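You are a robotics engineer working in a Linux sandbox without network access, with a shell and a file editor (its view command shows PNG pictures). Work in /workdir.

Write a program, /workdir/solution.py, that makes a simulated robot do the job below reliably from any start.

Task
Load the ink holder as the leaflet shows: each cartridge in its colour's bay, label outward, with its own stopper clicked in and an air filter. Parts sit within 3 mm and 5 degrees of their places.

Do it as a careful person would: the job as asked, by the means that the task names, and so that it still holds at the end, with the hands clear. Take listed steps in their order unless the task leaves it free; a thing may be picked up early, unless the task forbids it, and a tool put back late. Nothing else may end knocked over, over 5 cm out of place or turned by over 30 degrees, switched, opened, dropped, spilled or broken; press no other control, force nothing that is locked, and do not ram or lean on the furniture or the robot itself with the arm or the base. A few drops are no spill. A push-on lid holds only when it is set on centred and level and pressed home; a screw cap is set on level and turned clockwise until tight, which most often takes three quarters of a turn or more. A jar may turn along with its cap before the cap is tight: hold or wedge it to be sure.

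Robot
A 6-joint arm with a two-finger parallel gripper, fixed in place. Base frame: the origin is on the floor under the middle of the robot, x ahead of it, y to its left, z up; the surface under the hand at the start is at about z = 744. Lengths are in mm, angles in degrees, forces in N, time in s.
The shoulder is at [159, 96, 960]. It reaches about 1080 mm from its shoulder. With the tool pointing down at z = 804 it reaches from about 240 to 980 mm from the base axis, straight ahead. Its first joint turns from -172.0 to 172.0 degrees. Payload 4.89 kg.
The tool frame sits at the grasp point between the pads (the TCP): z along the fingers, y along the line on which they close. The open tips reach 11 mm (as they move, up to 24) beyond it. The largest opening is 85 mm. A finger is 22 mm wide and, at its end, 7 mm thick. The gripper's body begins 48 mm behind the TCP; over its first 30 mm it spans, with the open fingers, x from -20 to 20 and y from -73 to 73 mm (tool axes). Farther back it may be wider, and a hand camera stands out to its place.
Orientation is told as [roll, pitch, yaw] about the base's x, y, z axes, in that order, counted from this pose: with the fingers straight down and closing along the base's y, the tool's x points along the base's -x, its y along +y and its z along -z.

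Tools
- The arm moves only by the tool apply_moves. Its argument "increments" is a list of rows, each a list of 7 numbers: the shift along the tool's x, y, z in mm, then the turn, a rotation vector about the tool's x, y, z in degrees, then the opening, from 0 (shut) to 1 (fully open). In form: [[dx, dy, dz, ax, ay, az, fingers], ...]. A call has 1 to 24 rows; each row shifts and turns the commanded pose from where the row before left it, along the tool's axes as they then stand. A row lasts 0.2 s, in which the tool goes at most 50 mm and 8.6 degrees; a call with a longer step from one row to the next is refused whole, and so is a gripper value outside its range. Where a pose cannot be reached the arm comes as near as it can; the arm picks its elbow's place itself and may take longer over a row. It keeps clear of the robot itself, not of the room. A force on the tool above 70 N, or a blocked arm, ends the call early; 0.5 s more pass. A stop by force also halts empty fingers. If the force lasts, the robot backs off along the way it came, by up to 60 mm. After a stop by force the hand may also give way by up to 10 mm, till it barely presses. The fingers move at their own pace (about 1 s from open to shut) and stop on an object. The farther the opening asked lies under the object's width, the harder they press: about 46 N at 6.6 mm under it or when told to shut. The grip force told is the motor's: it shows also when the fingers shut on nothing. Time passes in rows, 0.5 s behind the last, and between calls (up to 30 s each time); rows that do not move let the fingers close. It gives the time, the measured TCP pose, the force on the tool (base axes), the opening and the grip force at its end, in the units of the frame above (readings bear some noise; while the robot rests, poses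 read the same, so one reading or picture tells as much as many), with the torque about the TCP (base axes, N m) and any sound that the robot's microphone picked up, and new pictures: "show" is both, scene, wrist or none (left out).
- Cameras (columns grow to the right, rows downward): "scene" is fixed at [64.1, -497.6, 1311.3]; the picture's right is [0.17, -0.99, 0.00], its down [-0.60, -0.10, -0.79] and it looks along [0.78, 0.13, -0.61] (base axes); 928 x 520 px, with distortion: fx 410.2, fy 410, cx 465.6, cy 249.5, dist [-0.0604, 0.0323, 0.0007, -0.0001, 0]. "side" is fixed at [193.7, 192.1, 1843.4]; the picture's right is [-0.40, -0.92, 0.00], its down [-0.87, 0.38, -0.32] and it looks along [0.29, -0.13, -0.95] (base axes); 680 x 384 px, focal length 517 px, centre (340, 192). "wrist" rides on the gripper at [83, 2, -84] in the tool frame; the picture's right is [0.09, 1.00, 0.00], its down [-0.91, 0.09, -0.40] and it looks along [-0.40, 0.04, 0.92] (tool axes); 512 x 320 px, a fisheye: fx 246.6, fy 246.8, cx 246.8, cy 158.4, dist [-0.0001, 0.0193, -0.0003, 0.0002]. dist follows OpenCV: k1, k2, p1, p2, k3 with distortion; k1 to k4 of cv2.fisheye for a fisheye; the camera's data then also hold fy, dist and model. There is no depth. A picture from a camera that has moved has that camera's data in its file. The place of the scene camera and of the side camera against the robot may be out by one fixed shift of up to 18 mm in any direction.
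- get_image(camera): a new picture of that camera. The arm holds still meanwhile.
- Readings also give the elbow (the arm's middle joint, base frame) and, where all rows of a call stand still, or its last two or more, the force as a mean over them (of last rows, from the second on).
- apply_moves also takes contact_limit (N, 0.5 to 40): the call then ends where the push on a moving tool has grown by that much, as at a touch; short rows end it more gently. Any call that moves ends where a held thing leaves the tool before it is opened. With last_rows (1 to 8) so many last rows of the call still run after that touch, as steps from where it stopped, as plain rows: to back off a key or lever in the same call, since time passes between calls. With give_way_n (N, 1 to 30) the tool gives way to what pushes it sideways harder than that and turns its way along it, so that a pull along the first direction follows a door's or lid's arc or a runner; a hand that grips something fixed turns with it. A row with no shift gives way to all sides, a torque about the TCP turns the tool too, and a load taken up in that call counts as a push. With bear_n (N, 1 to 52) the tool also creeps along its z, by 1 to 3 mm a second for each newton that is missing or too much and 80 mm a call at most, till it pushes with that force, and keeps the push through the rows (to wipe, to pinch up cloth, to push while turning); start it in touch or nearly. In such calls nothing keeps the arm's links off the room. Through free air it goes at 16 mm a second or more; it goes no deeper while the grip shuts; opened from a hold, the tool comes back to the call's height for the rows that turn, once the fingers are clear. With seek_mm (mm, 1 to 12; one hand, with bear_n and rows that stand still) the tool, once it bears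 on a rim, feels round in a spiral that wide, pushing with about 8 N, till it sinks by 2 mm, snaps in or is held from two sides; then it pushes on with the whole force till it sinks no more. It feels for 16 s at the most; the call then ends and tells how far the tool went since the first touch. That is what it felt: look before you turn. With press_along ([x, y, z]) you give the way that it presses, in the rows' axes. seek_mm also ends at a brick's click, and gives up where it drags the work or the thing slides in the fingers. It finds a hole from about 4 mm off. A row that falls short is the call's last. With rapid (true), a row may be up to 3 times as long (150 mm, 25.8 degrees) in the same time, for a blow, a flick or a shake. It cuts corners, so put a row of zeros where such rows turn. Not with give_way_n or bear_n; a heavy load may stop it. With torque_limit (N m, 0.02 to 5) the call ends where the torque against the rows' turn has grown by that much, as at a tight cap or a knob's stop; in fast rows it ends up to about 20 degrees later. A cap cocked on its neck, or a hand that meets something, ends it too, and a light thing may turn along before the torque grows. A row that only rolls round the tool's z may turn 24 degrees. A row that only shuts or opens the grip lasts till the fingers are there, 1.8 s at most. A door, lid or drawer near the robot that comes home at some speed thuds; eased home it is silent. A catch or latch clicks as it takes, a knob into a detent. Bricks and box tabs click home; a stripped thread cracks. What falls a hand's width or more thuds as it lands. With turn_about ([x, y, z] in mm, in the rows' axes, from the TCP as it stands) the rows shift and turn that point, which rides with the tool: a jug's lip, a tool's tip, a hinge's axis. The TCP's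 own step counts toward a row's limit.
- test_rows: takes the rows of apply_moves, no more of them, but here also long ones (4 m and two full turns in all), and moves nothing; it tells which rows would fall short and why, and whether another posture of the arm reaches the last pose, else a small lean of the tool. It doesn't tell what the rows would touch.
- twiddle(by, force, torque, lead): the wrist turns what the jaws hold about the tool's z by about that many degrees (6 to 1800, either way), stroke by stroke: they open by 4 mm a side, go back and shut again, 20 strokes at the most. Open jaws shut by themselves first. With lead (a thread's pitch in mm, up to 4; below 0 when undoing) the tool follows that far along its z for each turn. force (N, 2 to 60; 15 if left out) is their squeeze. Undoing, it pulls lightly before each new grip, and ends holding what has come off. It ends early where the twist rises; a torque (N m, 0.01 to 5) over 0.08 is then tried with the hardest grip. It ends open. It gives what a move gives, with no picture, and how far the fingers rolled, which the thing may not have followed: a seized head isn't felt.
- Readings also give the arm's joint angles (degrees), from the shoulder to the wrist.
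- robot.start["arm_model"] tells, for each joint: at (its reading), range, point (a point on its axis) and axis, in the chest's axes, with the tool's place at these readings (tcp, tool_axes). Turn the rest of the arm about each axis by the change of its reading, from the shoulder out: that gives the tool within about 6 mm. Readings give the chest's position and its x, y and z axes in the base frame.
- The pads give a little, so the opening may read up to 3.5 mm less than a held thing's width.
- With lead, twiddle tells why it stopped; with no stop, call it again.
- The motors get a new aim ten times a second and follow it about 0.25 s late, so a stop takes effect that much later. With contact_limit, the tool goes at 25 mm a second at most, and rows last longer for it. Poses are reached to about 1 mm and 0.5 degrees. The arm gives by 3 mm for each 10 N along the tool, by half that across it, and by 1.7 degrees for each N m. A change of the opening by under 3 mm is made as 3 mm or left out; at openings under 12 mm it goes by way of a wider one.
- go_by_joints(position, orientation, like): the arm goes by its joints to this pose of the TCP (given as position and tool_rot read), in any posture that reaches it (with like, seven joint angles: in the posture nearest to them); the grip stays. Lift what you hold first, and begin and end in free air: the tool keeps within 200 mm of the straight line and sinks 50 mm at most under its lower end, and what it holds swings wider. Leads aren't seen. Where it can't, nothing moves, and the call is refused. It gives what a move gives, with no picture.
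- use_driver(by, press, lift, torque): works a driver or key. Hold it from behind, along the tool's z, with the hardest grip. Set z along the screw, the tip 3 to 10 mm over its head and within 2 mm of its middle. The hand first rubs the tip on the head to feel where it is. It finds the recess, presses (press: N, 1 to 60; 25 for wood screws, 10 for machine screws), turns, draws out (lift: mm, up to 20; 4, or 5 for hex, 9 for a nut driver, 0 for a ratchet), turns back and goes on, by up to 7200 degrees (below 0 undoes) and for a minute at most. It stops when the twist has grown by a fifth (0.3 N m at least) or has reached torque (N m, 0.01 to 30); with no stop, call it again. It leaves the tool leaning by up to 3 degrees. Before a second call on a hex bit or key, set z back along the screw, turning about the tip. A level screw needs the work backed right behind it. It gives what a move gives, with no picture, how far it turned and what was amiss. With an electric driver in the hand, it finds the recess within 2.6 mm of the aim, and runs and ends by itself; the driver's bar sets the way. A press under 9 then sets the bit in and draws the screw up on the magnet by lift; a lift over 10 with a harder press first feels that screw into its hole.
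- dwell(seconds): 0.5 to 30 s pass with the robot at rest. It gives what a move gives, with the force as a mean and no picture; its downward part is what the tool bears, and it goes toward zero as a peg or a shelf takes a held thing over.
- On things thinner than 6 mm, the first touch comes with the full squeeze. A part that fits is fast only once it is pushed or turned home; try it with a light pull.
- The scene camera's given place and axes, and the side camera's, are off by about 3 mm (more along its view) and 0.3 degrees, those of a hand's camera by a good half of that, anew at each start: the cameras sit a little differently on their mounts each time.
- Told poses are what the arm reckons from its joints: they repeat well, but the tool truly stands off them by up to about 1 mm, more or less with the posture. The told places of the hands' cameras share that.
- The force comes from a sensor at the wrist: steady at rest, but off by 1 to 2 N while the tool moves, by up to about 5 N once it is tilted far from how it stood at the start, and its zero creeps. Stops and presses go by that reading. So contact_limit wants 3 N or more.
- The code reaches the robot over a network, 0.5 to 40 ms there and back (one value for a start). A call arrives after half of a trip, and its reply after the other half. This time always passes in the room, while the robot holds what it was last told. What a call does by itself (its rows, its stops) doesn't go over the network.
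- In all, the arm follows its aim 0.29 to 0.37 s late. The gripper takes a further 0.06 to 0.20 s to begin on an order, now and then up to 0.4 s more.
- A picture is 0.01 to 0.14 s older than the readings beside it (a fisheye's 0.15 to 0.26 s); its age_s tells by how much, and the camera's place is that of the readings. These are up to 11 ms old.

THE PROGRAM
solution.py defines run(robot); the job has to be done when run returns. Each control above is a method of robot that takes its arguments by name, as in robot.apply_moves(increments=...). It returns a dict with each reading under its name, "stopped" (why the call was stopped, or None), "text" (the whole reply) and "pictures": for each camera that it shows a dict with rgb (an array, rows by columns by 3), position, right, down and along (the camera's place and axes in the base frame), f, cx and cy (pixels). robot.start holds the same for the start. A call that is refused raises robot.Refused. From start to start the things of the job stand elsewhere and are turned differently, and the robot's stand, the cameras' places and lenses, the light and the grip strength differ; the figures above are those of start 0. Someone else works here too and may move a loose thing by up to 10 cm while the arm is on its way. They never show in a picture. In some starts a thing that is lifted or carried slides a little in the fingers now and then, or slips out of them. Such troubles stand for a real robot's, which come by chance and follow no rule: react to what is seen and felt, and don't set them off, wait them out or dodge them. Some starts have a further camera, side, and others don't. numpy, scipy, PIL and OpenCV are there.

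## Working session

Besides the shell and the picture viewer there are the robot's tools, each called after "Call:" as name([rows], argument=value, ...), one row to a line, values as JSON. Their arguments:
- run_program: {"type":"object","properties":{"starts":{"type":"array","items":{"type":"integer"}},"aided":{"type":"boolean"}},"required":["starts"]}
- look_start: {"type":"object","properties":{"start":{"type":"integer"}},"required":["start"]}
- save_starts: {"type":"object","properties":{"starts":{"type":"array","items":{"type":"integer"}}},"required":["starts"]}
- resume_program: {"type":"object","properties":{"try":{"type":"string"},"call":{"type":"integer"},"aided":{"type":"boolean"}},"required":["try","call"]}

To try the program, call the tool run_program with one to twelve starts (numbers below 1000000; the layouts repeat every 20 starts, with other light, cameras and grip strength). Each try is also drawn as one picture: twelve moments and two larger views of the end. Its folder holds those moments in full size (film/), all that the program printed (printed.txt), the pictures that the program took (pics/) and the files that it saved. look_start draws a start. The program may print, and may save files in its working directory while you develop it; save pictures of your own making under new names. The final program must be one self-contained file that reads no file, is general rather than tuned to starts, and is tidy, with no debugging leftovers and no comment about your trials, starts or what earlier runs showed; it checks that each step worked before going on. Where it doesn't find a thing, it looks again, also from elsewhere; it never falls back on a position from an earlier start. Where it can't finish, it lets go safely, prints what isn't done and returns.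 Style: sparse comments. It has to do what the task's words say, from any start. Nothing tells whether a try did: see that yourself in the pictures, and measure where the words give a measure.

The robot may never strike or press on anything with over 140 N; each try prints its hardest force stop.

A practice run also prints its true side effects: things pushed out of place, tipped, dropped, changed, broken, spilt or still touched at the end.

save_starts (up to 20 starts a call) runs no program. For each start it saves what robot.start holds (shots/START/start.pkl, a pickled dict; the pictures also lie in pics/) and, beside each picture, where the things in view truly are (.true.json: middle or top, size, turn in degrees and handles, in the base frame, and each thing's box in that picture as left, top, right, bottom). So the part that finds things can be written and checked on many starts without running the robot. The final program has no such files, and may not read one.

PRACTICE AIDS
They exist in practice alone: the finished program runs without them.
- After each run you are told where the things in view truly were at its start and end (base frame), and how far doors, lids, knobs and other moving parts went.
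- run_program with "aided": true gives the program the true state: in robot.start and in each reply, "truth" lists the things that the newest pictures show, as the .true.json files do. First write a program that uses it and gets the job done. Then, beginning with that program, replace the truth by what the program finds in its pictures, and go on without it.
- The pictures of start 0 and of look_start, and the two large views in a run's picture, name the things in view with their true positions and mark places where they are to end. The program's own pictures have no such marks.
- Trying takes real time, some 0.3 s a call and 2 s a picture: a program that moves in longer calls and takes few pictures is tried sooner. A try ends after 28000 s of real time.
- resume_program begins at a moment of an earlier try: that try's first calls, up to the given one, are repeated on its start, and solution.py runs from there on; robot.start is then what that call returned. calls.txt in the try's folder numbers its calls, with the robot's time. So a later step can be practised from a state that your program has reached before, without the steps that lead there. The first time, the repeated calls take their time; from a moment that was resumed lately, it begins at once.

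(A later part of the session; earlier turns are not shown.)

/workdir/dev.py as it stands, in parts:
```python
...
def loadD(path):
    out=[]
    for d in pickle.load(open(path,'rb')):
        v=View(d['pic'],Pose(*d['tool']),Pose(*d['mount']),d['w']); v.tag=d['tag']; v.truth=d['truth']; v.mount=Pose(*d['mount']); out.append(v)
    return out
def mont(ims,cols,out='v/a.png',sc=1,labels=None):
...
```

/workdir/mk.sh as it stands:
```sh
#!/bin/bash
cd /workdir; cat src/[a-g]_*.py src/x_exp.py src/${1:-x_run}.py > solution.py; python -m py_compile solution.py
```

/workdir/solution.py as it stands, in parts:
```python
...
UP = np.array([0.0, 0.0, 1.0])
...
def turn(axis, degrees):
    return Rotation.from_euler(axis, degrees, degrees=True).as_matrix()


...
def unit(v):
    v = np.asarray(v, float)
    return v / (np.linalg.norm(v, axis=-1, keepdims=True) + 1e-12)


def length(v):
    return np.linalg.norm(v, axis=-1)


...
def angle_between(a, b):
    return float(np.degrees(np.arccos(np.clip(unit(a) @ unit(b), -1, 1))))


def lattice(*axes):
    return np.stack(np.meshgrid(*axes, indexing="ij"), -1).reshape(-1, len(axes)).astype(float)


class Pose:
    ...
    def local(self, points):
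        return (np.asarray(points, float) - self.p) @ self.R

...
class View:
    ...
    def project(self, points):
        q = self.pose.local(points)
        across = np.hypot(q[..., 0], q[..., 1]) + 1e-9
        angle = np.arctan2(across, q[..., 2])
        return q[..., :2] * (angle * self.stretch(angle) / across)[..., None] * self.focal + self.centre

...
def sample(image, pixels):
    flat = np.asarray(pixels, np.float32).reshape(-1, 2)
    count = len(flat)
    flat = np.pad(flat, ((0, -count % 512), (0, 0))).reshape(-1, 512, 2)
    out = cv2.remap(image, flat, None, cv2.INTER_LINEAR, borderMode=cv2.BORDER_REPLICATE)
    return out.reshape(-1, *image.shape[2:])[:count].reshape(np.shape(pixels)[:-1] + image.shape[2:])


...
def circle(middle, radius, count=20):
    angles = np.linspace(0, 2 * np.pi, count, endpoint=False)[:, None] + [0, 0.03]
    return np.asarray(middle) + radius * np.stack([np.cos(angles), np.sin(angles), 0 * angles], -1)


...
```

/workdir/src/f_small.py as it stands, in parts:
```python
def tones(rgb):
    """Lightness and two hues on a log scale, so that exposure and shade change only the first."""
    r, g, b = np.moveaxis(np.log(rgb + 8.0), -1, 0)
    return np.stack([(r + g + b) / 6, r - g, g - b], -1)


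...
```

Call:
run_program(starts=[101,102,103,105,106,108,110,112,113,117,135,120], aided=true)

```text
start 101: the program ran to its end; ended at 441 s after 178 calls; force stops 0; side effects: none; picture: runs/011_start101/film.png
truly, at the start (base frame, mm): black ink cartridge middle [604.0, 126.0, 788.0], turned -15.0 degrees; air filter middle [620.0, -154.0, 756.0], turned 85.0 degrees; cyan ink cartridge middle [845.0, 437.0, 788.0], turned -178.0 degrees; air filter middle [894.0, 27.0, 756.0], turned -71.0 degrees; magenta ink cartridge middle [746.0, 459.0, 788.0], turned 65.0 degrees; air filter middle [885.0, 236.0, 756.0], turned 40.0 degrees; yellow ink cartridge middle [556.0, 354.0, 788.0], turned 68.0 degrees; air filter middle [542.0, 97.0, 756.0], turned 26.0 degrees; orange ink cartridge middle [592.0, 223.0, 788.0], turned -12.0 degrees; air filter middle [896.0, -166.0, 756.0], turned -4.0 degrees; grey ink cartridge middle [731.0, 571.0, 788.0], turned 34.0 degrees; air filter middle [811.0, 178.0, 756.0], turned -85.0 degrees; black stopper middle [767.0, -186.0, 748.0], turned -129.0 degrees; cyan stopper middle [744.0, 61.0, 760.0], turned 13.0 degrees; magenta stopper middle [661.0, -245.0, 748.0], turned -135.0 degrees; yellow stopper middle [807.0, -14.0, 748.0], turned 67.0 degrees
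truly, at the end (base frame, mm): black ink cartridge middle [604.0, 126.0, 788.0], turned -15.0 degrees; air filter middle [620.0, -154.0, 756.0], turned 85.0 degrees; cyan ink cartridge middle [845.0, 437.0, 788.0], turned -178.0 degrees; air filter middle [894.0, 27.0, 756.0], turned -71.0 degrees; magenta ink cartridge middle [746.0, 459.0, 788.0], turned 65.0 degrees; air filter middle [934.0, 211.0, 750.0], turned 63.0 degrees; yellow ink cartridge middle [556.0, 354.0, 788.0], turned 68.0 degrees; air filter middle [542.0, 97.0, 756.0], turned 26.0 degrees; orange ink cartridge middle [592.0, 223.0, 788.0], turned -12.0 degrees; air filter middle [896.0, -166.0, 756.0], turned -4.0 degrees; grey ink cartridge middle [731.0, 571.0, 788.0], turned 34.0 degrees; air filter middle [811.0, 178.0, 756.0], turned -85.0 degrees; black stopper middle [767.0, -186.0, 748.0], turned -129.0 degrees; cyan stopper middle [744.0, 61.0, 760.0], turned 13.0 degrees; magenta stopper middle [661.0, -245.0, 748.0], turned -135.0 degrees; yellow stopper middle [807.0, -14.0, 748.0], turned 67.0 degrees
tops 6

start 102: the program ran to its end; ended at 394 s after 166 calls; force stops 0; side effects: none; picture: runs/011_start102/film.png
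truly, at the start (base frame, mm): black ink cartridge middle [539.0, 270.0, 786.0], turned 20.0 degrees; air filter middle [699.0, -191.0, 754.0], turned -147.0 degrees; cyan ink cartridge middle [649.0, 359.0, 786.0], turned 69.0 degrees; air filter middle [742.0, -216.0, 748.0], turned -70.0 degrees; magenta ink cartridge middle [530.0, 195.0, 786.0], turned -175.0 degrees; air filter middle [741.0, -375.0, 754.0], turned 167.0 degrees; yellow ink cartridge middle [491.0, 405.0, 786.0], turned -174.0 degrees; air filter middle [551.0, -161.0, 754.0], turned -63.0 degrees; orange ink cartridge middle [732.0, 230.0, 786.0], turned 1.0 degrees; air filter middle [780.0, -231.0, 748.0], turned 18.0 degrees; grey ink cartridge middle [619.0, 234.0, 786.0], turned -164.0 degrees; air filter middle [703.0, -116.0, 754.0], turned 154.0 degrees; black stopper middle [477.0, -59.0, 746.0], turned -172.0 degrees; cyan stopper middle [440.0, 13.0, 746.0], turned 16.0 degrees; magenta stopper middle [504.0, -170.0, 746.0], turned 70.0 degrees; yellow stopper middle [724.0, -298.0, 746.0], turned -149.0 degrees
truly, at the end (base frame, mm): black ink cartridge middle [539.0, 270.0, 786.0], turned 20.0 degrees; air filter middle [699.0, -191.0, 754.0], turned -147.0 degrees; cyan ink cartridge middle [649.0, 359.0, 786.0], turned 69.0 degrees; air filter middle [742.0, -216.0, 748.0], turned -70.0 degrees; magenta ink cartridge middle [530.0, 195.0, 786.0], turned -175.0 degrees; air filter middle [741.0, -375.0, 754.0], turned 167.0 degrees; yellow ink cartridge middle [491.0, 405.0, 786.0], turned -174.0 degrees; air filter middle [551.0, -161.0, 754.0], turned -63.0 degrees; orange ink cartridge middle [732.0, 230.0, 786.0], turned 1.0 degrees; air filter middle [780.0,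 -231.0, 748.0], turned 18.0 degrees; grey ink cartridge middle [619.0, 234.0, 786.0], turned -164.0 degrees; air filter middle [703.0, -116.0, 754.0], turned 154.0 degrees; black stopper middle [477.0, -59.0, 746.0], turned -172.0 degrees; cyan stopper middle [440.0, 13.0, 746.0], turned 16.0 degrees; magenta stopper middle [504.0, -170.0, 746.0], turned 70.0 degrees; yellow stopper middle [750.0, -246.0, 746.0], turned 127.0 degrees
tops 6

start 103: the program ran to its end; ended at 404 s after 170 calls; force stops 0; side effects: none; picture: runs/011_start103/film.png
truly, at the start (base frame, mm): black ink cartridge middle [515.0, 231.0, 782.0], turned -108.0 degrees; air filter middle [510.0, -9.0, 750.0], turned 179.0 degrees; cyan ink cartridge middle [709.0, 343.0, 782.0], turned 153.0 degrees; air filter middle [764.0, -7.0, 746.0], turned 24.0 degrees; magenta ink cartridge middle [700.0, 202.0, 782.0], turned -73.0 degrees; air filter middle [700.0, -68.0, 750.0], turned -24.0 degrees; yellow ink cartridge middle [422.0, 148.0, 782.0], turned -84.0 degrees; air filter middle [509.0, -114.0, 750.0], turned 96.0 degrees; orange ink cartridge middle [801.0, -18.0, 782.0], turned 24.0 degrees; air filter middle [768.0, -232.0, 750.0], turned 114.0 degrees; grey ink cartridge middle [615.0, 431.0, 782.0], turned 23.0 degrees; air filter middle [764.0, -295.0, 750.0], turned 42.0 degrees; black stopper middle [529.0, -418.0, 742.0], turned -87.0 degrees; cyan stopper middle [470.0, -141.0, 742.0], turned 93.0 degrees; magenta stopper middle [764.0, -347.0, 742.0], turned 92.0 degrees; yellow stopper middle [696.0, -397.0, 742.0], turned 127.0 degrees
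truly, at the end (base frame, mm): black ink cartridge middle [515.0, 231.0, 782.0], turned -108.0 degrees; air filter middle [510.0, -9.0, 750.0], turned 179.0 degrees; cyan ink cartridge middle [709.0, 343.0, 782.0], turned 153.0 degrees; air filter middle [764.0, -7.0, 746.0], turned 24.0 degrees; magenta ink cartridge middle [700.0, 202.0, 782.0], turned -73.0 degrees; air filter middle [700.0, -68.0, 750.0], turned -24.0 degrees; yellow ink cartridge middle [422.0, 148.0, 782.0], turned -84.0 degrees; air filter middle [509.0, -114.0, 750.0], turned 96.0 degrees; orange ink cartridge middle [801.0, -18.0, 782.0], turned 24.0 degrees; air filter middle [768.0, -232.0, 750.0], turned 114.0 degrees; grey ink cartridge middle [615.0, 431.0, 782.0], turned 23.0 degrees; air filter middle [764.0, -295.0, 750.0], turned 42.0 degrees; black stopper middle [529.0, -418.0, 742.0], turned -87.0 degrees; cyan stopper middle [470.0, -141.0, 742.0], turned 93.0 degrees; magenta stopper middle [764.0, -347.0, 742.0], turned 92.0 degrees; yellow stopper middle [696.0, -397.0, 742.0], turned 127.0 degrees
tops 6

start 105: the program ran to its end; ended at 377 s after 160 calls; force stops 0; side effects: none; picture: runs/011_start105/film.png
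truly, at the start (base frame, mm): black ink cartridge middle [797.0, 172.0, 787.0], turned 127.0 degrees; air filter middle [823.0, -223.0, 755.0], turned 83.0 degrees; cyan ink cartridge middle [510.0, -52.0, 787.0], turned -16.0 degrees; air filter middle [758.0, -147.0, 755.0], turned 110.0 degrees; magenta ink cartridge middle [786.0, 265.0, 787.0], turned -72.0 degrees; air filter middle [714.0, -156.0, 755.0], turned -104.0 degrees; yellow ink cartridge middle [530.0, 171.0, 787.0], turned 105.0 degrees; air filter middle [817.0, -161.0, 755.0], turned -114.0 degrees; orange ink cartridge middle [559.0, 351.0, 787.0], turned 176.0 degrees; air filter middle [517.0, -232.0, 755.0], turned 19.0 degrees; grey ink cartridge middle [816.0, 67.0, 787.0], turned 153.0 degrees; air filter middle [689.0, -426.0, 755.0], turned -82.0 degrees; black stopper middle [648.0, -377.0, 747.0], turned -112.0 degrees; cyan stopper middle [520.0, -350.0, 747.0], turned -56.0 degrees; magenta stopper middle [591.0, -12.0, 747.0], turned -140.0 degrees; yellow stopper middle [720.0, 24.0, 747.0], turned 92.0 degrees
truly, at the end (base frame, mm): black ink cartridge middle [797.0, 172.0, 787.0], turned 127.0 degrees; air filter middle [823.0, -223.0, 755.0], turned 83.0 degrees; cyan ink cartridge middle [510.0, -52.0, 787.0], turned -16.0 degrees; air filter middle [758.0, -147.0, 755.0], turned 110.0 degrees; magenta ink cartridge middle [786.0, 265.0, 787.0], turned -72.0 degrees; air filter middle [714.0, -156.0, 755.0], turned -104.0 degrees; yellow ink cartridge middle [530.0, 171.0, 787.0], turned 105.0 degrees; air filter middle [817.0, -161.0, 755.0], turned -114.0 degrees; orange ink cartridge middle [559.0, 351.0, 787.0], turned 176.0 degrees; air filter middle [517.0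, -232.0, 755.0], turned 19.0 degrees; grey ink cartridge middle [816.0, 67.0, 787.0], turned 153.0 degrees; air filter middle [689.0, -426.0, 755.0], turned -82.0 degrees; black stopper middle [648.0, -377.0, 747.0], turned -112.0 degrees; cyan stopper middle [520.0, -350.0, 747.0], turned -56.0 degrees; magenta stopper middle [591.0, -12.0, 747.0], turned -140.0 degrees; yellow stopper middle [720.0, 24.0, 747.0], turned 92.0 degrees
tops 6

start 106: the program ran to its end; ended at 386 s after 167 calls; force stops 0; side effects: none; picture: runs/011_start106/film.png
truly, at the start (base frame, mm): black ink cartridge middle [433.0, 446.0, 787.0], turned 77.0 degrees; air filter middle [770.0, -93.0, 755.0], turned 5.0 degrees; cyan ink cartridge middle [679.0, 403.0, 787.0], turned 124.0 degrees; air filter middle [716.0, 70.0, 749.0], turned -69.0 degrees; magenta ink cartridge middle [735.0, 352.0, 787.0], turned -152.0 degrees; air filter middle [705.0, -28.0, 755.0], turned -21.0 degrees; yellow ink cartridge middle [748.0, 242.0, 787.0], turned -11.0 degrees; air filter middle [490.0, -10.0, 755.0], turned -94.0 degrees; orange ink cartridge middle [503.0, 237.0, 787.0], turned -131.0 degrees; air filter middle [798.0, -196.0, 755.0], turned -32.0 degrees; grey ink cartridge middle [584.0, 589.0, 787.0], turned -24.0 degrees; air filter middle [495.0, 80.0, 755.0], turned 52.0 degrees; black stopper middle [511.0, 153.0, 747.0], turned -74.0 degrees; cyan stopper middle [715.0, -232.0, 747.0], turned -41.0 degrees; magenta stopper middle [725.0, -270.0, 747.0], turned -87.0 degrees; yellow stopper middle [559.0, 120.0, 747.0], turned -87.0 degrees
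truly, at the end (base frame, mm): black ink cartridge middle [433.0, 446.0, 787.0], turned 77.0 degrees; air filter middle [770.0, -93.0, 755.0], turned 5.0 degrees; cyan ink cartridge middle [679.0, 403.0, 787.0], turned 124.0 degrees; air filter middle [716.0, 70.0, 749.0], turned -69.0 degrees; magenta ink cartridge middle [735.0, 352.0, 787.0], turned -152.0 degrees; air filter middle [705.0, -28.0, 755.0], turned -21.0 degrees; yellow ink cartridge middle [748.0, 242.0, 787.0], turned -11.0 degrees; air filter middle [490.0, -10.0, 755.0], turned -94.0 degrees; orange ink cartridge middle [503.0, 237.0, 787.0], turned -131.0 degrees; air filter middle [783.0, -126.0, 750.0], turned 13.0 degrees; grey ink cartridge middle [584.0, 589.0, 787.0], turned -24.0 degrees; air filter middle [495.0, 80.0, 755.0], turned 52.0 degrees; black stopper middle [511.0, 153.0, 747.0], turned -74.0 degrees; cyan stopper middle [715.0, -232.0, 747.0], turned -41.0 degrees; magenta stopper middle [725.0, -270.0, 747.0], turned -87.0 degrees; yellow stopper middle [559.0, 120.0, 747.0], turned -87.0 degrees
tops 6

start 108: the program ran to its end; ended at 393 s after 165 calls; force stops 0; side effects: none; picture: runs/011_start108/film.png
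truly, at the start (base frame, mm): black ink cartridge middle [498.0, 73.0, 787.0], turned 76.0 degrees; air filter middle [515.0, -122.0, 755.0], turned 132.0 degrees; cyan ink cartridge middle [795.0, -17.0, 787.0], turned -136.0 degrees; air filter middle [540.0, -486.0, 755.0], turned -10.0 degrees; magenta ink cartridge middle [690.0, 257.0, 787.0], turned -71.0 degrees; air filter middle [830.0, -598.0, 755.0], turned 41.0 degrees; yellow ink cartridge middle [450.0, -82.0, 787.0], turned 3.0 degrees; air filter middle [838.0, -457.0, 755.0], turned -54.0 degrees; orange ink cartridge middle [640.0, 135.0, 787.0], turned -113.0 degrees; air filter middle [489.0, -317.0, 755.0], turned 110.0 degrees; grey ink cartridge middle [525.0, -1.0, 787.0], turned -146.0 degrees; air filter middle [634.0, -365.0, 755.0], turned -40.0 degrees; black stopper middle [613.0, -249.0, 747.0], turned 85.0 degrees; cyan stopper middle [825.0, -343.0, 747.0], turned -12.0 degrees; magenta stopper middle [822.0, -500.0, 747.0], turned -149.0 degrees; yellow stopper middle [706.0, -343.0, 747.0], turned -108.0 degrees
truly, at the end (base frame, mm): black ink cartridge middle [498.0, 73.0, 787.0], turned 76.0 degrees; air filter middle [515.0, -122.0, 755.0], turned 132.0 degrees; cyan ink cartridge middle [795.0, -17.0, 787.0], turned -136.0 degrees; air filter middle [540.0, -486.0, 755.0], turned -10.0 degrees; magenta ink cartridge middle [690.0, 257.0, 787.0], turned -71.0 degrees; air filter middle [830.0, -598.0, 755.0], turned 41.0 degrees; yellow ink cartridge middle [450.0, -82.0, 787.0], turned 3.0 degrees; air filter middle [838.0, -457.0, 755.0], turned -54.0 degrees; orange ink cartridge middle [640.0, 135.0, 787.0], turned -113.0 degrees; air filter middle [508.0,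 -254.0, 750.0], turned 166.0 degrees; grey ink cartridge middle [525.0, -1.0, 787.0], turned -146.0 degrees; air filter middle [634.0, -365.0, 755.0], turned -40.0 degrees; black stopper middle [613.0, -249.0, 747.0], turned 85.0 degrees; cyan stopper middle [825.0, -343.0, 747.0], turned -12.0 degrees; magenta stopper middle [822.0, -500.0, 747.0], turned -149.0 degrees; yellow stopper middle [706.0, -343.0, 747.0], turned -108.0 degrees
tops 6

start 110: the program ran to its end; ended at 388 s after 163 calls; force stops 0; side effects: none; picture: runs/011_start110/film.png
truly, at the start (base frame, mm): black ink cartridge middle [460.0, 434.0, 783.0], turned 48.0 degrees; air filter middle [814.0, 134.0, 751.0], turned 38.0 degrees; cyan ink cartridge middle [743.0, 309.0, 783.0], turned -126.0 degrees; air filter middle [445.0, 25.0, 751.0], turned -10.0 degrees; magenta ink cartridge middle [681.0, 420.0, 783.0], turned -34.0 degrees; air filter middle [503.0, -13.0, 751.0], turned -55.0 degrees; yellow ink cartridge middle [607.0, 452.0, 783.0], turned 26.0 degrees; air filter middle [780.0, -18.0, 751.0], turned 59.0 degrees; orange ink cartridge middle [512.0, 324.0, 783.0], turned 116.0 degrees; air filter middle [568.0, -68.0, 751.0], turned -136.0 degrees; grey ink cartridge middle [583.0, 376.0, 783.0], turned -17.0 degrees; air filter middle [751.0, -323.0, 751.0], turned 0.0 degrees; black stopper middle [535.0, -268.0, 743.0], turned -25.0 degrees; cyan stopper middle [592.0, 120.0, 743.0], turned -105.0 degrees; magenta stopper middle [556.0, 6.0, 743.0], turned -20.0 degrees; yellow stopper middle [616.0, -264.0, 746.0], turned 179.0 degrees
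truly, at the end (base frame, mm): black ink cartridge middle [460.0, 434.0, 783.0], turned 48.0 degrees; air filter middle [814.0, 134.0, 751.0], turned 38.0 degrees; cyan ink cartridge middle [743.0, 309.0, 783.0], turned -126.0 degrees; air filter middle [445.0, 25.0, 751.0], turned -10.0 degrees; magenta ink cartridge middle [681.0, 420.0, 783.0], turned -34.0 degrees; air filter middle [503.0, -13.0, 751.0], turned -55.0 degrees; yellow ink cartridge middle [607.0, 452.0, 783.0], turned 26.0 degrees; air filter middle [780.0, -18.0, 751.0], turned 59.0 degrees; orange ink cartridge middle [512.0, 324.0, 783.0], turned 116.0 degrees; air filter middle [568.0, -68.0, 751.0], turned -136.0 degrees; grey ink cartridge middle [583.0, 376.0, 783.0], turned -17.0 degrees; air filter middle [751.0, -323.0, 751.0], turned 0.0 degrees; black stopper middle [535.0, -268.0, 743.0], turned -25.0 degrees; cyan stopper middle [592.0, 120.0, 743.0], turned -105.0 degrees; magenta stopper middle [556.0, 6.0, 743.0], turned -20.0 degrees; yellow stopper middle [616.0, -264.0, 746.0], turned 179.0 degrees
tops 6

start 112: the program ran to its end; ended at 373 s after 166 calls; force stops 0; side effects: none; picture: runs/011_start112/film.png
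truly, at the start (base frame, mm): black ink cartridge middle [852.0, 470.0, 797.0], turned 45.0 degrees; air filter middle [857.0, 88.0, 761.0], turned -28.0 degrees; cyan ink cartridge middle [735.0, 288.0, 797.0], turned -5.0 degrees; air filter middle [798.0, 41.0, 765.0], turned -132.0 degrees; magenta ink cartridge middle [627.0, 292.0, 797.0], turned 176.0 degrees; air filter middle [871.0, -131.0, 765.0], turned -140.0 degrees; yellow ink cartridge middle [655.0, 398.0, 797.0], turned 155.0 degrees; air filter middle [611.0, -33.0, 765.0], turned -178.0 degrees; orange ink cartridge middle [825.0, 406.0, 797.0], turned -106.0 degrees; air filter middle [573.0, 39.0, 765.0], turned 149.0 degrees; grey ink cartridge middle [896.0, 225.0, 797.0], turned -144.0 degrees; air filter middle [570.0, -139.0, 765.0], turned 146.0 degrees; black stopper middle [814.0, -332.0, 757.0], turned -161.0 degrees; cyan stopper middle [786.0, -139.0, 757.0], turned 101.0 degrees; magenta stopper middle [737.0, -20.0, 769.0], turned 175.0 degrees; yellow stopper middle [838.0, 22.0, 759.0], turned 180.0 degrees
truly, at the end (base frame, mm): black ink cartridge middle [852.0, 470.0, 797.0], turned 45.0 degrees; air filter middle [857.0, 88.0, 761.0], turned -28.0 degrees; cyan ink cartridge middle [735.0, 288.0, 797.0], turned -5.0 degrees; air filter middle [798.0, 41.0, 765.0], turned -132.0 degrees; magenta ink cartridge middle [627.0, 292.0, 797.0], turned 176.0 degrees; air filter middle [871.0, -131.0, 765.0], turned -140.0 degrees; yellow ink cartridge middle [655.0, 398.0, 797.0], turned 155.0 degrees; air filter middle [611.0, -33.0, 765.0], turned -178.0 degrees; orange ink cartridge middle [825.0, 406.0, 797.0], turned -106.0 degrees; air filter middle [573.0, 39.0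, 765.0], turned 149.0 degrees; grey ink cartridge middle [896.0, 225.0, 797.0], turned -144.0 degrees; air filter middle [570.0, -139.0, 765.0], turned 146.0 degrees; black stopper middle [814.0, -332.0, 757.0], turned -161.0 degrees; cyan stopper middle [786.0, -139.0, 757.0], turned 101.0 degrees; magenta stopper middle [737.0, -20.0, 769.0], turned 175.0 degrees; yellow stopper middle [838.0, 22.0, 759.0], turned 180.0 degrees
tops 6

start 113: the program ran to its end; ended at 410 s after 169 calls; force stops 0; side effects: none; picture: runs/011_start113/film.png
truly, at the start (base frame, mm): black ink cartridge middle [690.0, 394.0, 780.0], turned -31.0 degrees; air filter middle [689.0, 10.0, 748.0], turned 63.0 degrees; cyan ink cartridge middle [529.0, 279.0, 780.0], turned -11.0 degrees; air filter middle [766.0, 20.0, 760.0], turned -160.0 degrees; magenta ink cartridge middle [626.0, 286.0, 780.0], turned -88.0 degrees; air filter middle [606.0, -217.0, 748.0], turned 102.0 degrees; yellow ink cartridge middle [566.0, 158.0, 780.0], turned 38.0 degrees; air filter middle [607.0, -125.0, 748.0], turned 4.0 degrees; orange ink cartridge middle [803.0, 441.0, 780.0], turned -175.0 degrees; air filter middle [655.0, -207.0, 748.0], turned -179.0 degrees; grey ink cartridge middle [818.0, 280.0, 780.0], turned 19.0 degrees; air filter middle [655.0, 48.0, 748.0], turned -1.0 degrees; black stopper middle [904.0, -88.0, 740.0], turned 81.0 degrees; cyan stopper middle [673.0, 100.0, 740.0], turned 144.0 degrees; magenta stopper middle [596.0, 24.0, 740.0], turned 123.0 degrees; yellow stopper middle [680.0, -69.0, 740.0], turned -113.0 degrees
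truly, at the end (base frame, mm): black ink cartridge middle [690.0, 394.0, 780.0], turned -31.0 degrees; air filter middle [689.0, 10.0, 748.0], turned 63.0 degrees; cyan ink cartridge middle [529.0, 279.0, 780.0], turned -11.0 degrees; air filter middle [766.0, 20.0, 760.0], turned -160.0 degrees; magenta ink cartridge middle [626.0, 286.0, 780.0], turned -88.0 degrees; air filter middle [606.0, -217.0, 748.0], turned 102.0 degrees; yellow ink cartridge middle [566.0, 158.0, 780.0], turned 38.0 degrees; air filter middle [607.0, -125.0, 748.0], turned 4.0 degrees; orange ink cartridge middle [803.0, 441.0, 780.0], turned -175.0 degrees; air filter middle [655.0, -207.0, 748.0], turned -179.0 degrees; grey ink cartridge middle [818.0, 280.0, 780.0], turned 19.0 degrees; air filter middle [655.0, 48.0, 748.0], turned -1.0 degrees; black stopper middle [904.0, -88.0, 740.0], turned 81.0 degrees; cyan stopper middle [673.0, 100.0, 740.0], turned 144.0 degrees; magenta stopper middle [596.0, 24.0, 740.0], turned 123.0 degrees; yellow stopper middle [680.0, -69.0, 740.0], turned -113.0 degrees
tops 6

start 117: the program ran to its end; ended at 415 s after 166 calls; force stops 0; side effects: none; picture: runs/011_start117/film.png
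truly, at the start (base frame, mm): black ink cartridge middle [628.0, 390.0, 782.0], turned -143.0 degrees; air filter middle [388.0, -204.0, 750.0], turned -164.0 degrees; cyan ink cartridge middle [689.0, 187.0, 782.0], turned -116.0 degrees; air filter middle [656.0, 110.0, 750.0], turned -140.0 degrees; magenta ink cartridge middle [361.0, 273.0, 782.0], turned 176.0 degrees; air filter middle [568.0, -366.0, 750.0], turned 22.0 degrees; yellow ink cartridge middle [425.0, 208.0, 782.0], turned 5.0 degrees; air filter middle [389.0, -306.0, 750.0], turned -32.0 degrees; orange ink cartridge middle [568.0, 275.0, 782.0], turned -19.0 degrees; air filter middle [695.0, -277.0, 750.0], turned 23.0 degrees; grey ink cartridge middle [590.0, 544.0, 782.0], turned -101.0 degrees; air filter middle [522.0, -375.0, 750.0], turned -92.0 degrees; black stopper middle [735.0, -24.0, 742.0], turned 60.0 degrees; cyan stopper middle [720.0, -162.0, 742.0], turned 120.0 degrees; magenta stopper middle [410.0, -123.0, 742.0], turned 25.0 degrees; yellow stopper middle [431.0, 22.0, 742.0], turned 161.0 degrees
truly, at the end (base frame, mm): black ink cartridge middle [628.0, 390.0, 782.0], turned -143.0 degrees; air filter middle [388.0, -204.0, 750.0], turned -164.0 degrees; cyan ink cartridge middle [689.0, 187.0, 782.0], turned -116.0 degrees; air filter middle [656.0, 110.0, 750.0], turned -140.0 degrees; magenta ink cartridge middle [361.0, 273.0, 782.0], turned 176.0 degrees; air filter middle [568.0, -366.0, 750.0], turned 22.0 degrees; yellow ink cartridge middle [425.0, 208.0, 782.0], turned 5.0 degrees; air filter middle [389.0, -306.0, 750.0], turned -32.0 degrees; orange ink cartridge middle [568.0, 275.0, 782.0], turned -19.0 degrees; air filter middle [695.0,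 -277.0, 750.0], turned 23.0 degrees; grey ink cartridge middle [590.0, 544.0, 782.0], turned -101.0 degrees; air filter middle [522.0, -375.0, 750.0], turned -92.0 degrees; black stopper middle [735.0, -24.0, 742.0], turned 60.0 degrees; cyan stopper middle [720.0, -162.0, 742.0], turned 120.0 degrees; magenta stopper middle [410.0, -123.0, 742.0], turned 25.0 degrees; yellow stopper middle [431.0, 22.0, 742.0], turned 161.0 degrees
tops 6

start 135: the program ran to its end; ended at 414 s after 172 calls; force stops 0; side effects: none; picture: runs/011_start135/film.png
truly, at the start (base frame, mm): black ink cartridge middle [605.0, 293.0, 778.0], turned 51.0 degrees; air filter middle [791.0, -38.0, 740.0], turned -29.0 degrees; cyan ink cartridge middle [856.0, 185.0, 778.0], turned -28.0 degrees; air filter middle [573.0, -140.0, 746.0], turned -82.0 degrees; magenta ink cartridge middle [520.0, -29.0, 778.0], turned -158.0 degrees; air filter middle [638.0, -204.0, 746.0], turned -121.0 degrees; yellow ink cartridge middle [608.0, 161.0, 778.0], turned -110.0 degrees; air filter middle [803.0, -215.0, 746.0], turned -165.0 degrees; orange ink cartridge middle [600.0, -62.0, 778.0], turned 9.0 degrees; air filter middle [632.0, -145.0, 746.0], turned 150.0 degrees; grey ink cartridge middle [839.0, 297.0, 778.0], turned 30.0 degrees; air filter middle [556.0, -237.0, 746.0], turned -1.0 degrees; black stopper middle [706.0, -62.0, 750.0], turned -95.0 degrees; cyan stopper middle [669.0, 45.0, 738.0], turned -152.0 degrees; magenta stopper middle [818.0, -413.0, 738.0], turned 166.0 degrees; yellow stopper middle [687.0, -237.0, 738.0], turned -89.0 degrees
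truly, at the end (base frame, mm): black ink cartridge middle [605.0, 293.0, 778.0], turned 51.0 degrees; air filter middle [791.0, -38.0, 740.0], turned -29.0 degrees; cyan ink cartridge middle [856.0, 185.0, 778.0], turned -28.0 degrees; air filter middle [573.0, -140.0, 746.0], turned -82.0 degrees; magenta ink cartridge middle [520.0, -29.0, 778.0], turned -158.0 degrees; air filter middle [638.0, -204.0, 746.0], turned -121.0 degrees; yellow ink cartridge middle [608.0, 161.0, 778.0], turned -110.0 degrees; air filter middle [803.0, -215.0, 746.0], turned -165.0 degrees; orange ink cartridge middle [600.0, -62.0, 778.0], turned 9.0 degrees; air filter middle [632.0, -145.0, 746.0], turned 150.0 degrees; grey ink cartridge middle [839.0, 297.0, 778.0], turned 30.0 degrees; air filter middle [556.0, -237.0, 746.0], turned -1.0 degrees; black stopper middle [706.0, -62.0, 750.0], turned -95.0 degrees; cyan stopper middle [669.0, 45.0, 738.0], turned -152.0 degrees; magenta stopper middle [818.0, -413.0, 738.0], turned 166.0 degrees; yellow stopper middle [687.0, -237.0, 738.0], turned -89.0 degrees
tops 6

start 120: the program ran to its end; ended at 428 s after 174 calls; force stops 0; side effects: none; picture: runs/011_start120/film.png
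truly, at the start (base frame, mm): black ink cartridge middle [398.0, -54.0, 792.0], turned -179.0 degrees; air filter middle [590.0, -17.0, 772.0], turned -105.0 degrees; cyan ink cartridge middle [553.0, 124.0, 792.0], turned 72.0 degrees; air filter middle [367.0, -329.0, 760.0], turned -72.0 degrees; magenta ink cartridge middle [605.0, 357.0, 792.0], turned 160.0 degrees; air filter middle [345.0, -273.0, 760.0], turned -126.0 degrees; yellow ink cartridge middle [704.0, 160.0, 792.0], turned -150.0 degrees; air filter middle [643.0, -577.0, 760.0], turned 111.0 degrees; orange ink cartridge middle [502.0, 260.0, 792.0], turned -115.0 degrees; air filter middle [432.0, -208.0, 760.0], turned -125.0 degrees; grey ink cartridge middle [568.0, 283.0, 792.0], turned -11.0 degrees; air filter middle [722.0, -152.0, 754.0], turned 74.0 degrees; black stopper middle [456.0, -105.0, 752.0], turned 102.0 degrees; cyan stopper middle [418.0, -383.0, 752.0], turned -139.0 degrees; magenta stopper middle [686.0, -232.0, 752.0], turned 10.0 degrees; yellow stopper middle [487.0, -23.0, 752.0], turned -61.0 degrees
truly, at the end (base frame, mm): black ink cartridge middle [398.0, -54.0, 792.0], turned -179.0 degrees; air filter middle [590.0, -17.0, 772.0], turned -105.0 degrees; cyan ink cartridge middle [553.0, 124.0, 792.0], turned 72.0 degrees; air filter middle [367.0, -329.0, 760.0], turned -72.0 degrees; magenta ink cartridge middle [605.0, 357.0, 792.0], turned 160.0 degrees; air filter middle [345.0, -273.0, 760.0], turned -126.0 degrees; yellow ink cartridge middle [704.0, 160.0, 792.0], turned -150.0 degrees; air filter middle [643.0, -577.0, 760.0], turned 111.0 degrees; orange ink cartridge middle [502.0, 260.0, 792.0], turned -115.0 degrees; air filter middle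 [432.0, -208.0, 760.0], turned -125.0 degrees; grey ink cartridge middle [568.0, 283.0, 792.0], turned -11.0 degrees; air filter middle [722.0, -152.0, 754.0], turned 74.0 degrees; black stopper middle [456.0, -105.0, 752.0], turned 102.0 degrees; cyan stopper middle [418.0, -383.0, 752.0], turned -139.0 degrees; magenta stopper middle [686.0, -232.0, 752.0], turned 10.0 degrees; yellow stopper middle [487.0, -23.0, 752.0], turned -61.0 degrees
tops 6
```

```bash
cd /workdir && for d in runs/01[01]_start*; do cp $d/D.pkl data/C${d##*start}.pkl; done
cat >> src/f_small.py <<'E'


class Shape:
    """A round part. Its origin is the middle of its head, and its stem points along -z."""

    def __init__(self, radius, height, stem, others=()):
        self.radius, self.half = radius, height / 2
        self.pieces = [np.array(piece, float) for piece in ([(-self.half, radius), (self.half, radius)], stem, *others)]
        self.rings = np.concatenate(self.pieces)
        self.tip = -self.rings[:, 0].min()
        self.outlines = np.array([self.outline(angle) for angle in np.radians(np.arange(0, 181, 2))])

    def outline(self, angle, count=48):
        """Points and normals, as complex numbers, of the contour seen at this angle to the axis."""
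        image = np.zeros((500, 500), np.uint8)
        for piece in self.pieces:
            x, y, z = np.concatenate([circle(z * UP, r, 48)[:, 0] for z, r in piece]).T
            along, depth = z * np.sin(angle) - x * np.cos(angle), z * np.cos(angle) + x * np.sin(angle)
            pixels = np.stack([along, y], 1) / (1 + depth[:, None] / 165) * 10 + 250
            cv2.fillConvexPoly(image, cv2.convexHull(np.round(pixels).astype(np.int32)), 1)
        contour = (cv2.findContours(image, cv2.RETR_EXTERNAL, cv2.CHAIN_APPROX_NONE)[0][0][:, 0] - 250) @ [0.1, 0.1j]
        run = np.cumsum(abs(contour - np.roll(contour, 1)))
        chosen = np.searchsorted(run, np.arange(count) * run[-1] / count)
        normal = 1j * (np.roll(contour, -6) - np.roll(contour, 6))
        return contour[chosen], (normal / abs(normal))[chosen]

    def depth(self, axis):
        """How far the part reaches below its origin with its z along this axis."""
        rise = np.asarray(axis)[..., 2:]
        return (self.rings[:, 1] * np.sqrt(np.abs(1 - rise ** 2)) - self.rings[:, 0] * rise).max(-1)


SHAPES = {
    "stopper": Shape(7.5, 12.0, [(-6, 4.0), (-11, 3.9), (-13, 2.7), (-14, 0.8)]),
    "filter": Shape(9.5, 11.0, [(-5.5, 3.25), (-17.5, 3.25)], [[(5.5, 2.75), (13.5, 2.75)]]),
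}


class Patch:
    """The piece of a picture round a point, in millimetres across the line of sight."""
    SCALE, HALF = 2.0, 80

    def __init__(self, view, point):
        self.range = length(point - view.pose.p)
        along = unit(point - view.pose.p)
        right = unit(np.cross(view.pose.R[:, 1], along))
        self.frame = Pose(view.pose.p, np.stack([right, np.cross(along, right), along], 1))
        steps = np.arange(-self.HALF, self.HALF + 1) / self.SCALE
        grid = np.stack([*np.meshgrid(steps, steps), np.full((len(steps),) * 2, self.range)], -1)
        self.rgb = sample(view.rgb, view.project(self.frame(grid)))
        self.tones = cv2.GaussianBlur(tones(self.rgb), (0, 0), 1.0)
        down, across = np.gradient(self.tones, axis=(0, 1))
        squared = (across + 1j * down) ** 2 @ [2.0, 1.0, 1.0]
        strength = np.sqrt(abs(squared)) + 1e-9
        field = squared / strength / (ndimage.maximum_filter(strength, 5) + 0.012)
        self.sharp = np.float32(np.dstack([field.real, field.imag]))
        self.soft = cv2.GaussianBlur(self.sharp, (0, 0), 2.0)

    def pixels(self, places):
        return np.stack([places.real, places.imag], -1) * self.SCALE + self.HALF

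    def contour(self, shape, middles, axes):
        q, a = self.frame.local(middles), axes @ self.frame.R
        slant = (a * unit(q)).sum(-1)
        points, normals = shape.outlines[np.round(np.degrees(np.arccos(np.clip(slant, -1, 1))) / 2).astype(int)].swapaxes(0, 1)
        spin = np.exp(1j * np.angle((a - slant[:, None] * unit(q)) @ [1, 1j, 0]))[:, None]
        zoom = self.range / q[:, 2:]
        return (q @ [1, 1j, 0])[:, None] * zoom, spin * points * zoom, spin * normals

    def match(self, shape, middles, axes, rough):
        """How well each pose's contour runs along edges and encloses one colour."""
        middle, points, normals = self.contour(shape, middles, axes)
        field = sample(self.soft if rough else self.sharp, self.pixels(middle + points))
        doubled = normals ** 2
        edges = (field[..., 0] * doubled.real + field[..., 1] * doubled.imag).mean(1)
        return edges


def fit_part(patches, shape, middles, axes, penalty):
    """Climbs from each first guess to the best match nearby. Gives the best one's (score, middle, axis)."""
    random = np.random.default_rng(0)
    for keep, shift, swing in ((200, 3.0, 0.05), (100, 1.5, 0.12), (40, 0.8, 0.1), (12, 0.5, 0.06), (4, 0.25, 0.03), (2, 0.1, 0.015)):
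        middles, axes = middles[:keep], axes[:keep]
        for _ in range(3):
            noise = random.normal(size=(2, len(middles), 24, 3))
            noise[:, :, 0] = 0
            tried = (middles[:, None] + shift * noise[0]).reshape(-1, 3), unit(axes[:, None] + swing * noise[1]).reshape(-1, 3)
            scores = np.mean([patch.match(shape, *tried, shift > 1) for patch in patches], 0) - penalty(*tried)
            best = scores.reshape(-1, 24).argmax(1) + 24 * np.arange(len(middles))
            best = best[np.argsort(-scores[best])]
            middles, axes = tried[0][best], tried[1][best]
    return scores[best[0]], middles[0], axes[0]


def fit_resting(patches, shape, place, floor):
    axes = np.array([turn("yz", angles) @ UP for angles in [*lattice([60, 90, 122], np.arange(0, 360, 15)), *[(0, 0), (180, 0)] * 4]])
    middles = np.c_[np.tile(place[:2], (len(axes), 1)), floor + shape.depth(axes)]

    def afloat(middles, axes):
        gap = middles[:, 2] - shape.depth(axes) - floor
        return 0.003 * abs(gap) + 0.03 * np.maximum(abs(gap - 1) - 2, 0)
    return fit_part(patches, shape, middles, axes, afloat)
E
cat >> dev.py <<'E'
def showfit(P,kind,m,a,gain=1,r=56,sc=1.25):
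    im=cv2.resize((P.rgb*gain).clip(0,255).astype(np.uint8),None,fx=sc,fy=sc,interpolation=cv2.INTER_CUBIC)
    c,p,n=P.contour(SHAPES[kind],m[None],a[None])
    for q in (P.pixels(c+p)[0]+.5)*sc-.5: cv2.circle(im,(int(q[0]*16),int(q[1]*16)),8,(0,255,0),-1,cv2.LINE_AA,4)
    k=int((P.HALF-r)*sc); return im[k:-k,k:-k]
def groups(s):
    V=loadD(f'/workdir/data/C{s}.pkl'); G={}
    for v in V:
        if v.tag[0]=='part': G.setdefault(v.tag[1],[]).append(v)
    return V,list(G.values())
CS=[100,111,115,101,102,103,105,106,108,110,112,113,117,120,135]
E
cat > t2.py <<'E'
from dev import *
from multiprocessing import Pool
cv2.setNumThreads(1)
def one(s):
    V,G=groups(s); R=[]
    for W in G:
        p=np.array(W[0].tag[2]); floor=12 if abs(p[0])<40 and abs(p[1])<140 else 0
        P=[Patch(v,p) for v in W]
        f={k:fit_resting(P,SHAPES[k],p,floor) for k in SHAPES}
        k=max(f,key=lambda k:f[k][0]); sc,m,a=f[k]
        T=[t for v in W[-1:] for t in v.truth if 'cart' not in t['name'] and length(t['centre'][:2]-p[:2])<10]
        R.append(dict(s=s,kind=k,sc=sc,other=min(x[0] for x in f.values()),m=m,a=a,t=T[0] if T else None,ims=[showfit(q,k,m,a,150/np.percentile(q.rgb,90)) for q in P],gap=m[2]-SHAPES[k].depth(a)-floor))
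    return R
t0=time.time()
R=sum(Pool(2).map(one,CS),[]); print(len(R),time.time()-t0)
pickle.dump(R,open('/tmp/R.pkl','wb'))
E=[]
for r in R:
    if r['t']:
        e=r['m']-r['a']*(4 if r['kind']=='stopper' else 2)-r['t']['centre']; dt=angle_between(r['a'],UP)-r['t']['tilt']
        r['bad']=r['kind'] not in r['t']['name'] or length(e)>2.5 or abs(dt)>10
        if r['bad']: print(r['s'],r['t']['name'],r['kind'],'%.2f %.2f'%(r['sc'],r['other']),e,round(dt),r['t']['tilt'])
        else: E.append([*e,dt,r['gap']])
print(len(E),np.mean(E,0),np.std(E,0))
print('true',np.sort([r['sc'] for r in R if r['t']])[:30]); print('rest',np.sort([r['sc'] for r in R if not r['t']]))
S=[r for r in R if r.get('bad')]+sorted([r for r in R if not r.get('bad') and r['sc']>.3],key=lambda r:r['sc'])[:36]
S=S[:40]
mont([i for r in S for i in (r['ims']*2)[:3]],12,labels=['%d %.2f%s'%(r['s'],r['sc'],'*' if r['t'] else '') for r in S for _ in range(3)])
E
OMP_NUM_THREADS=1 python t2.py
```

```text
221 11.54710340499878
105 yellow stopper stopper 0.63 0.37 [0.42 1.08 4.55] 51 91
135 black stopper filter 0.30 0.28 [-3.84 -2.08  8.33] -67 91
143 [-0.11 -0.23  0.22  1.09 -0.09] [0.49 0.62 0.71 1.88 0.48]
true [0.3  0.48 0.54 0.57 0.58 0.58 0.58 0.59 0.63 0.63 0.63 0.65 0.65 0.65 0.65 0.66 0.66 0.66 0.66 0.66 0.67 0.67 0.67 0.67 0.67 0.67 0.67 0.68 0.68 0.68]
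rest [0.1  0.12 0.13 0.14 0.19 0.21 0.22 0.22 0.22 0.23 0.23 0.24 0.24 0.25 0.25 0.25 0.26 0.26 0.27 0.27 0.27 0.28 0.28 0.29 0.3  0.3  0.32 0.32 0.34 0.34 0.35 0.36 0.37 0.38 0.38 0.38 0.39 0.39 0.4
 0.41 0.41 0.41 0.42 0.43 0.43 0.44 0.54 0.62 0.62 0.63 0.66 0.66 0.66 0.67 0.67 0.68 0.68 0.68 0.69 0.7  0.7  0.7  0.71 0.71 0.72 0.72 0.72 0.73 0.73 0.74 0.74 0.74 0.74 0.74 0.75 0.76]
```

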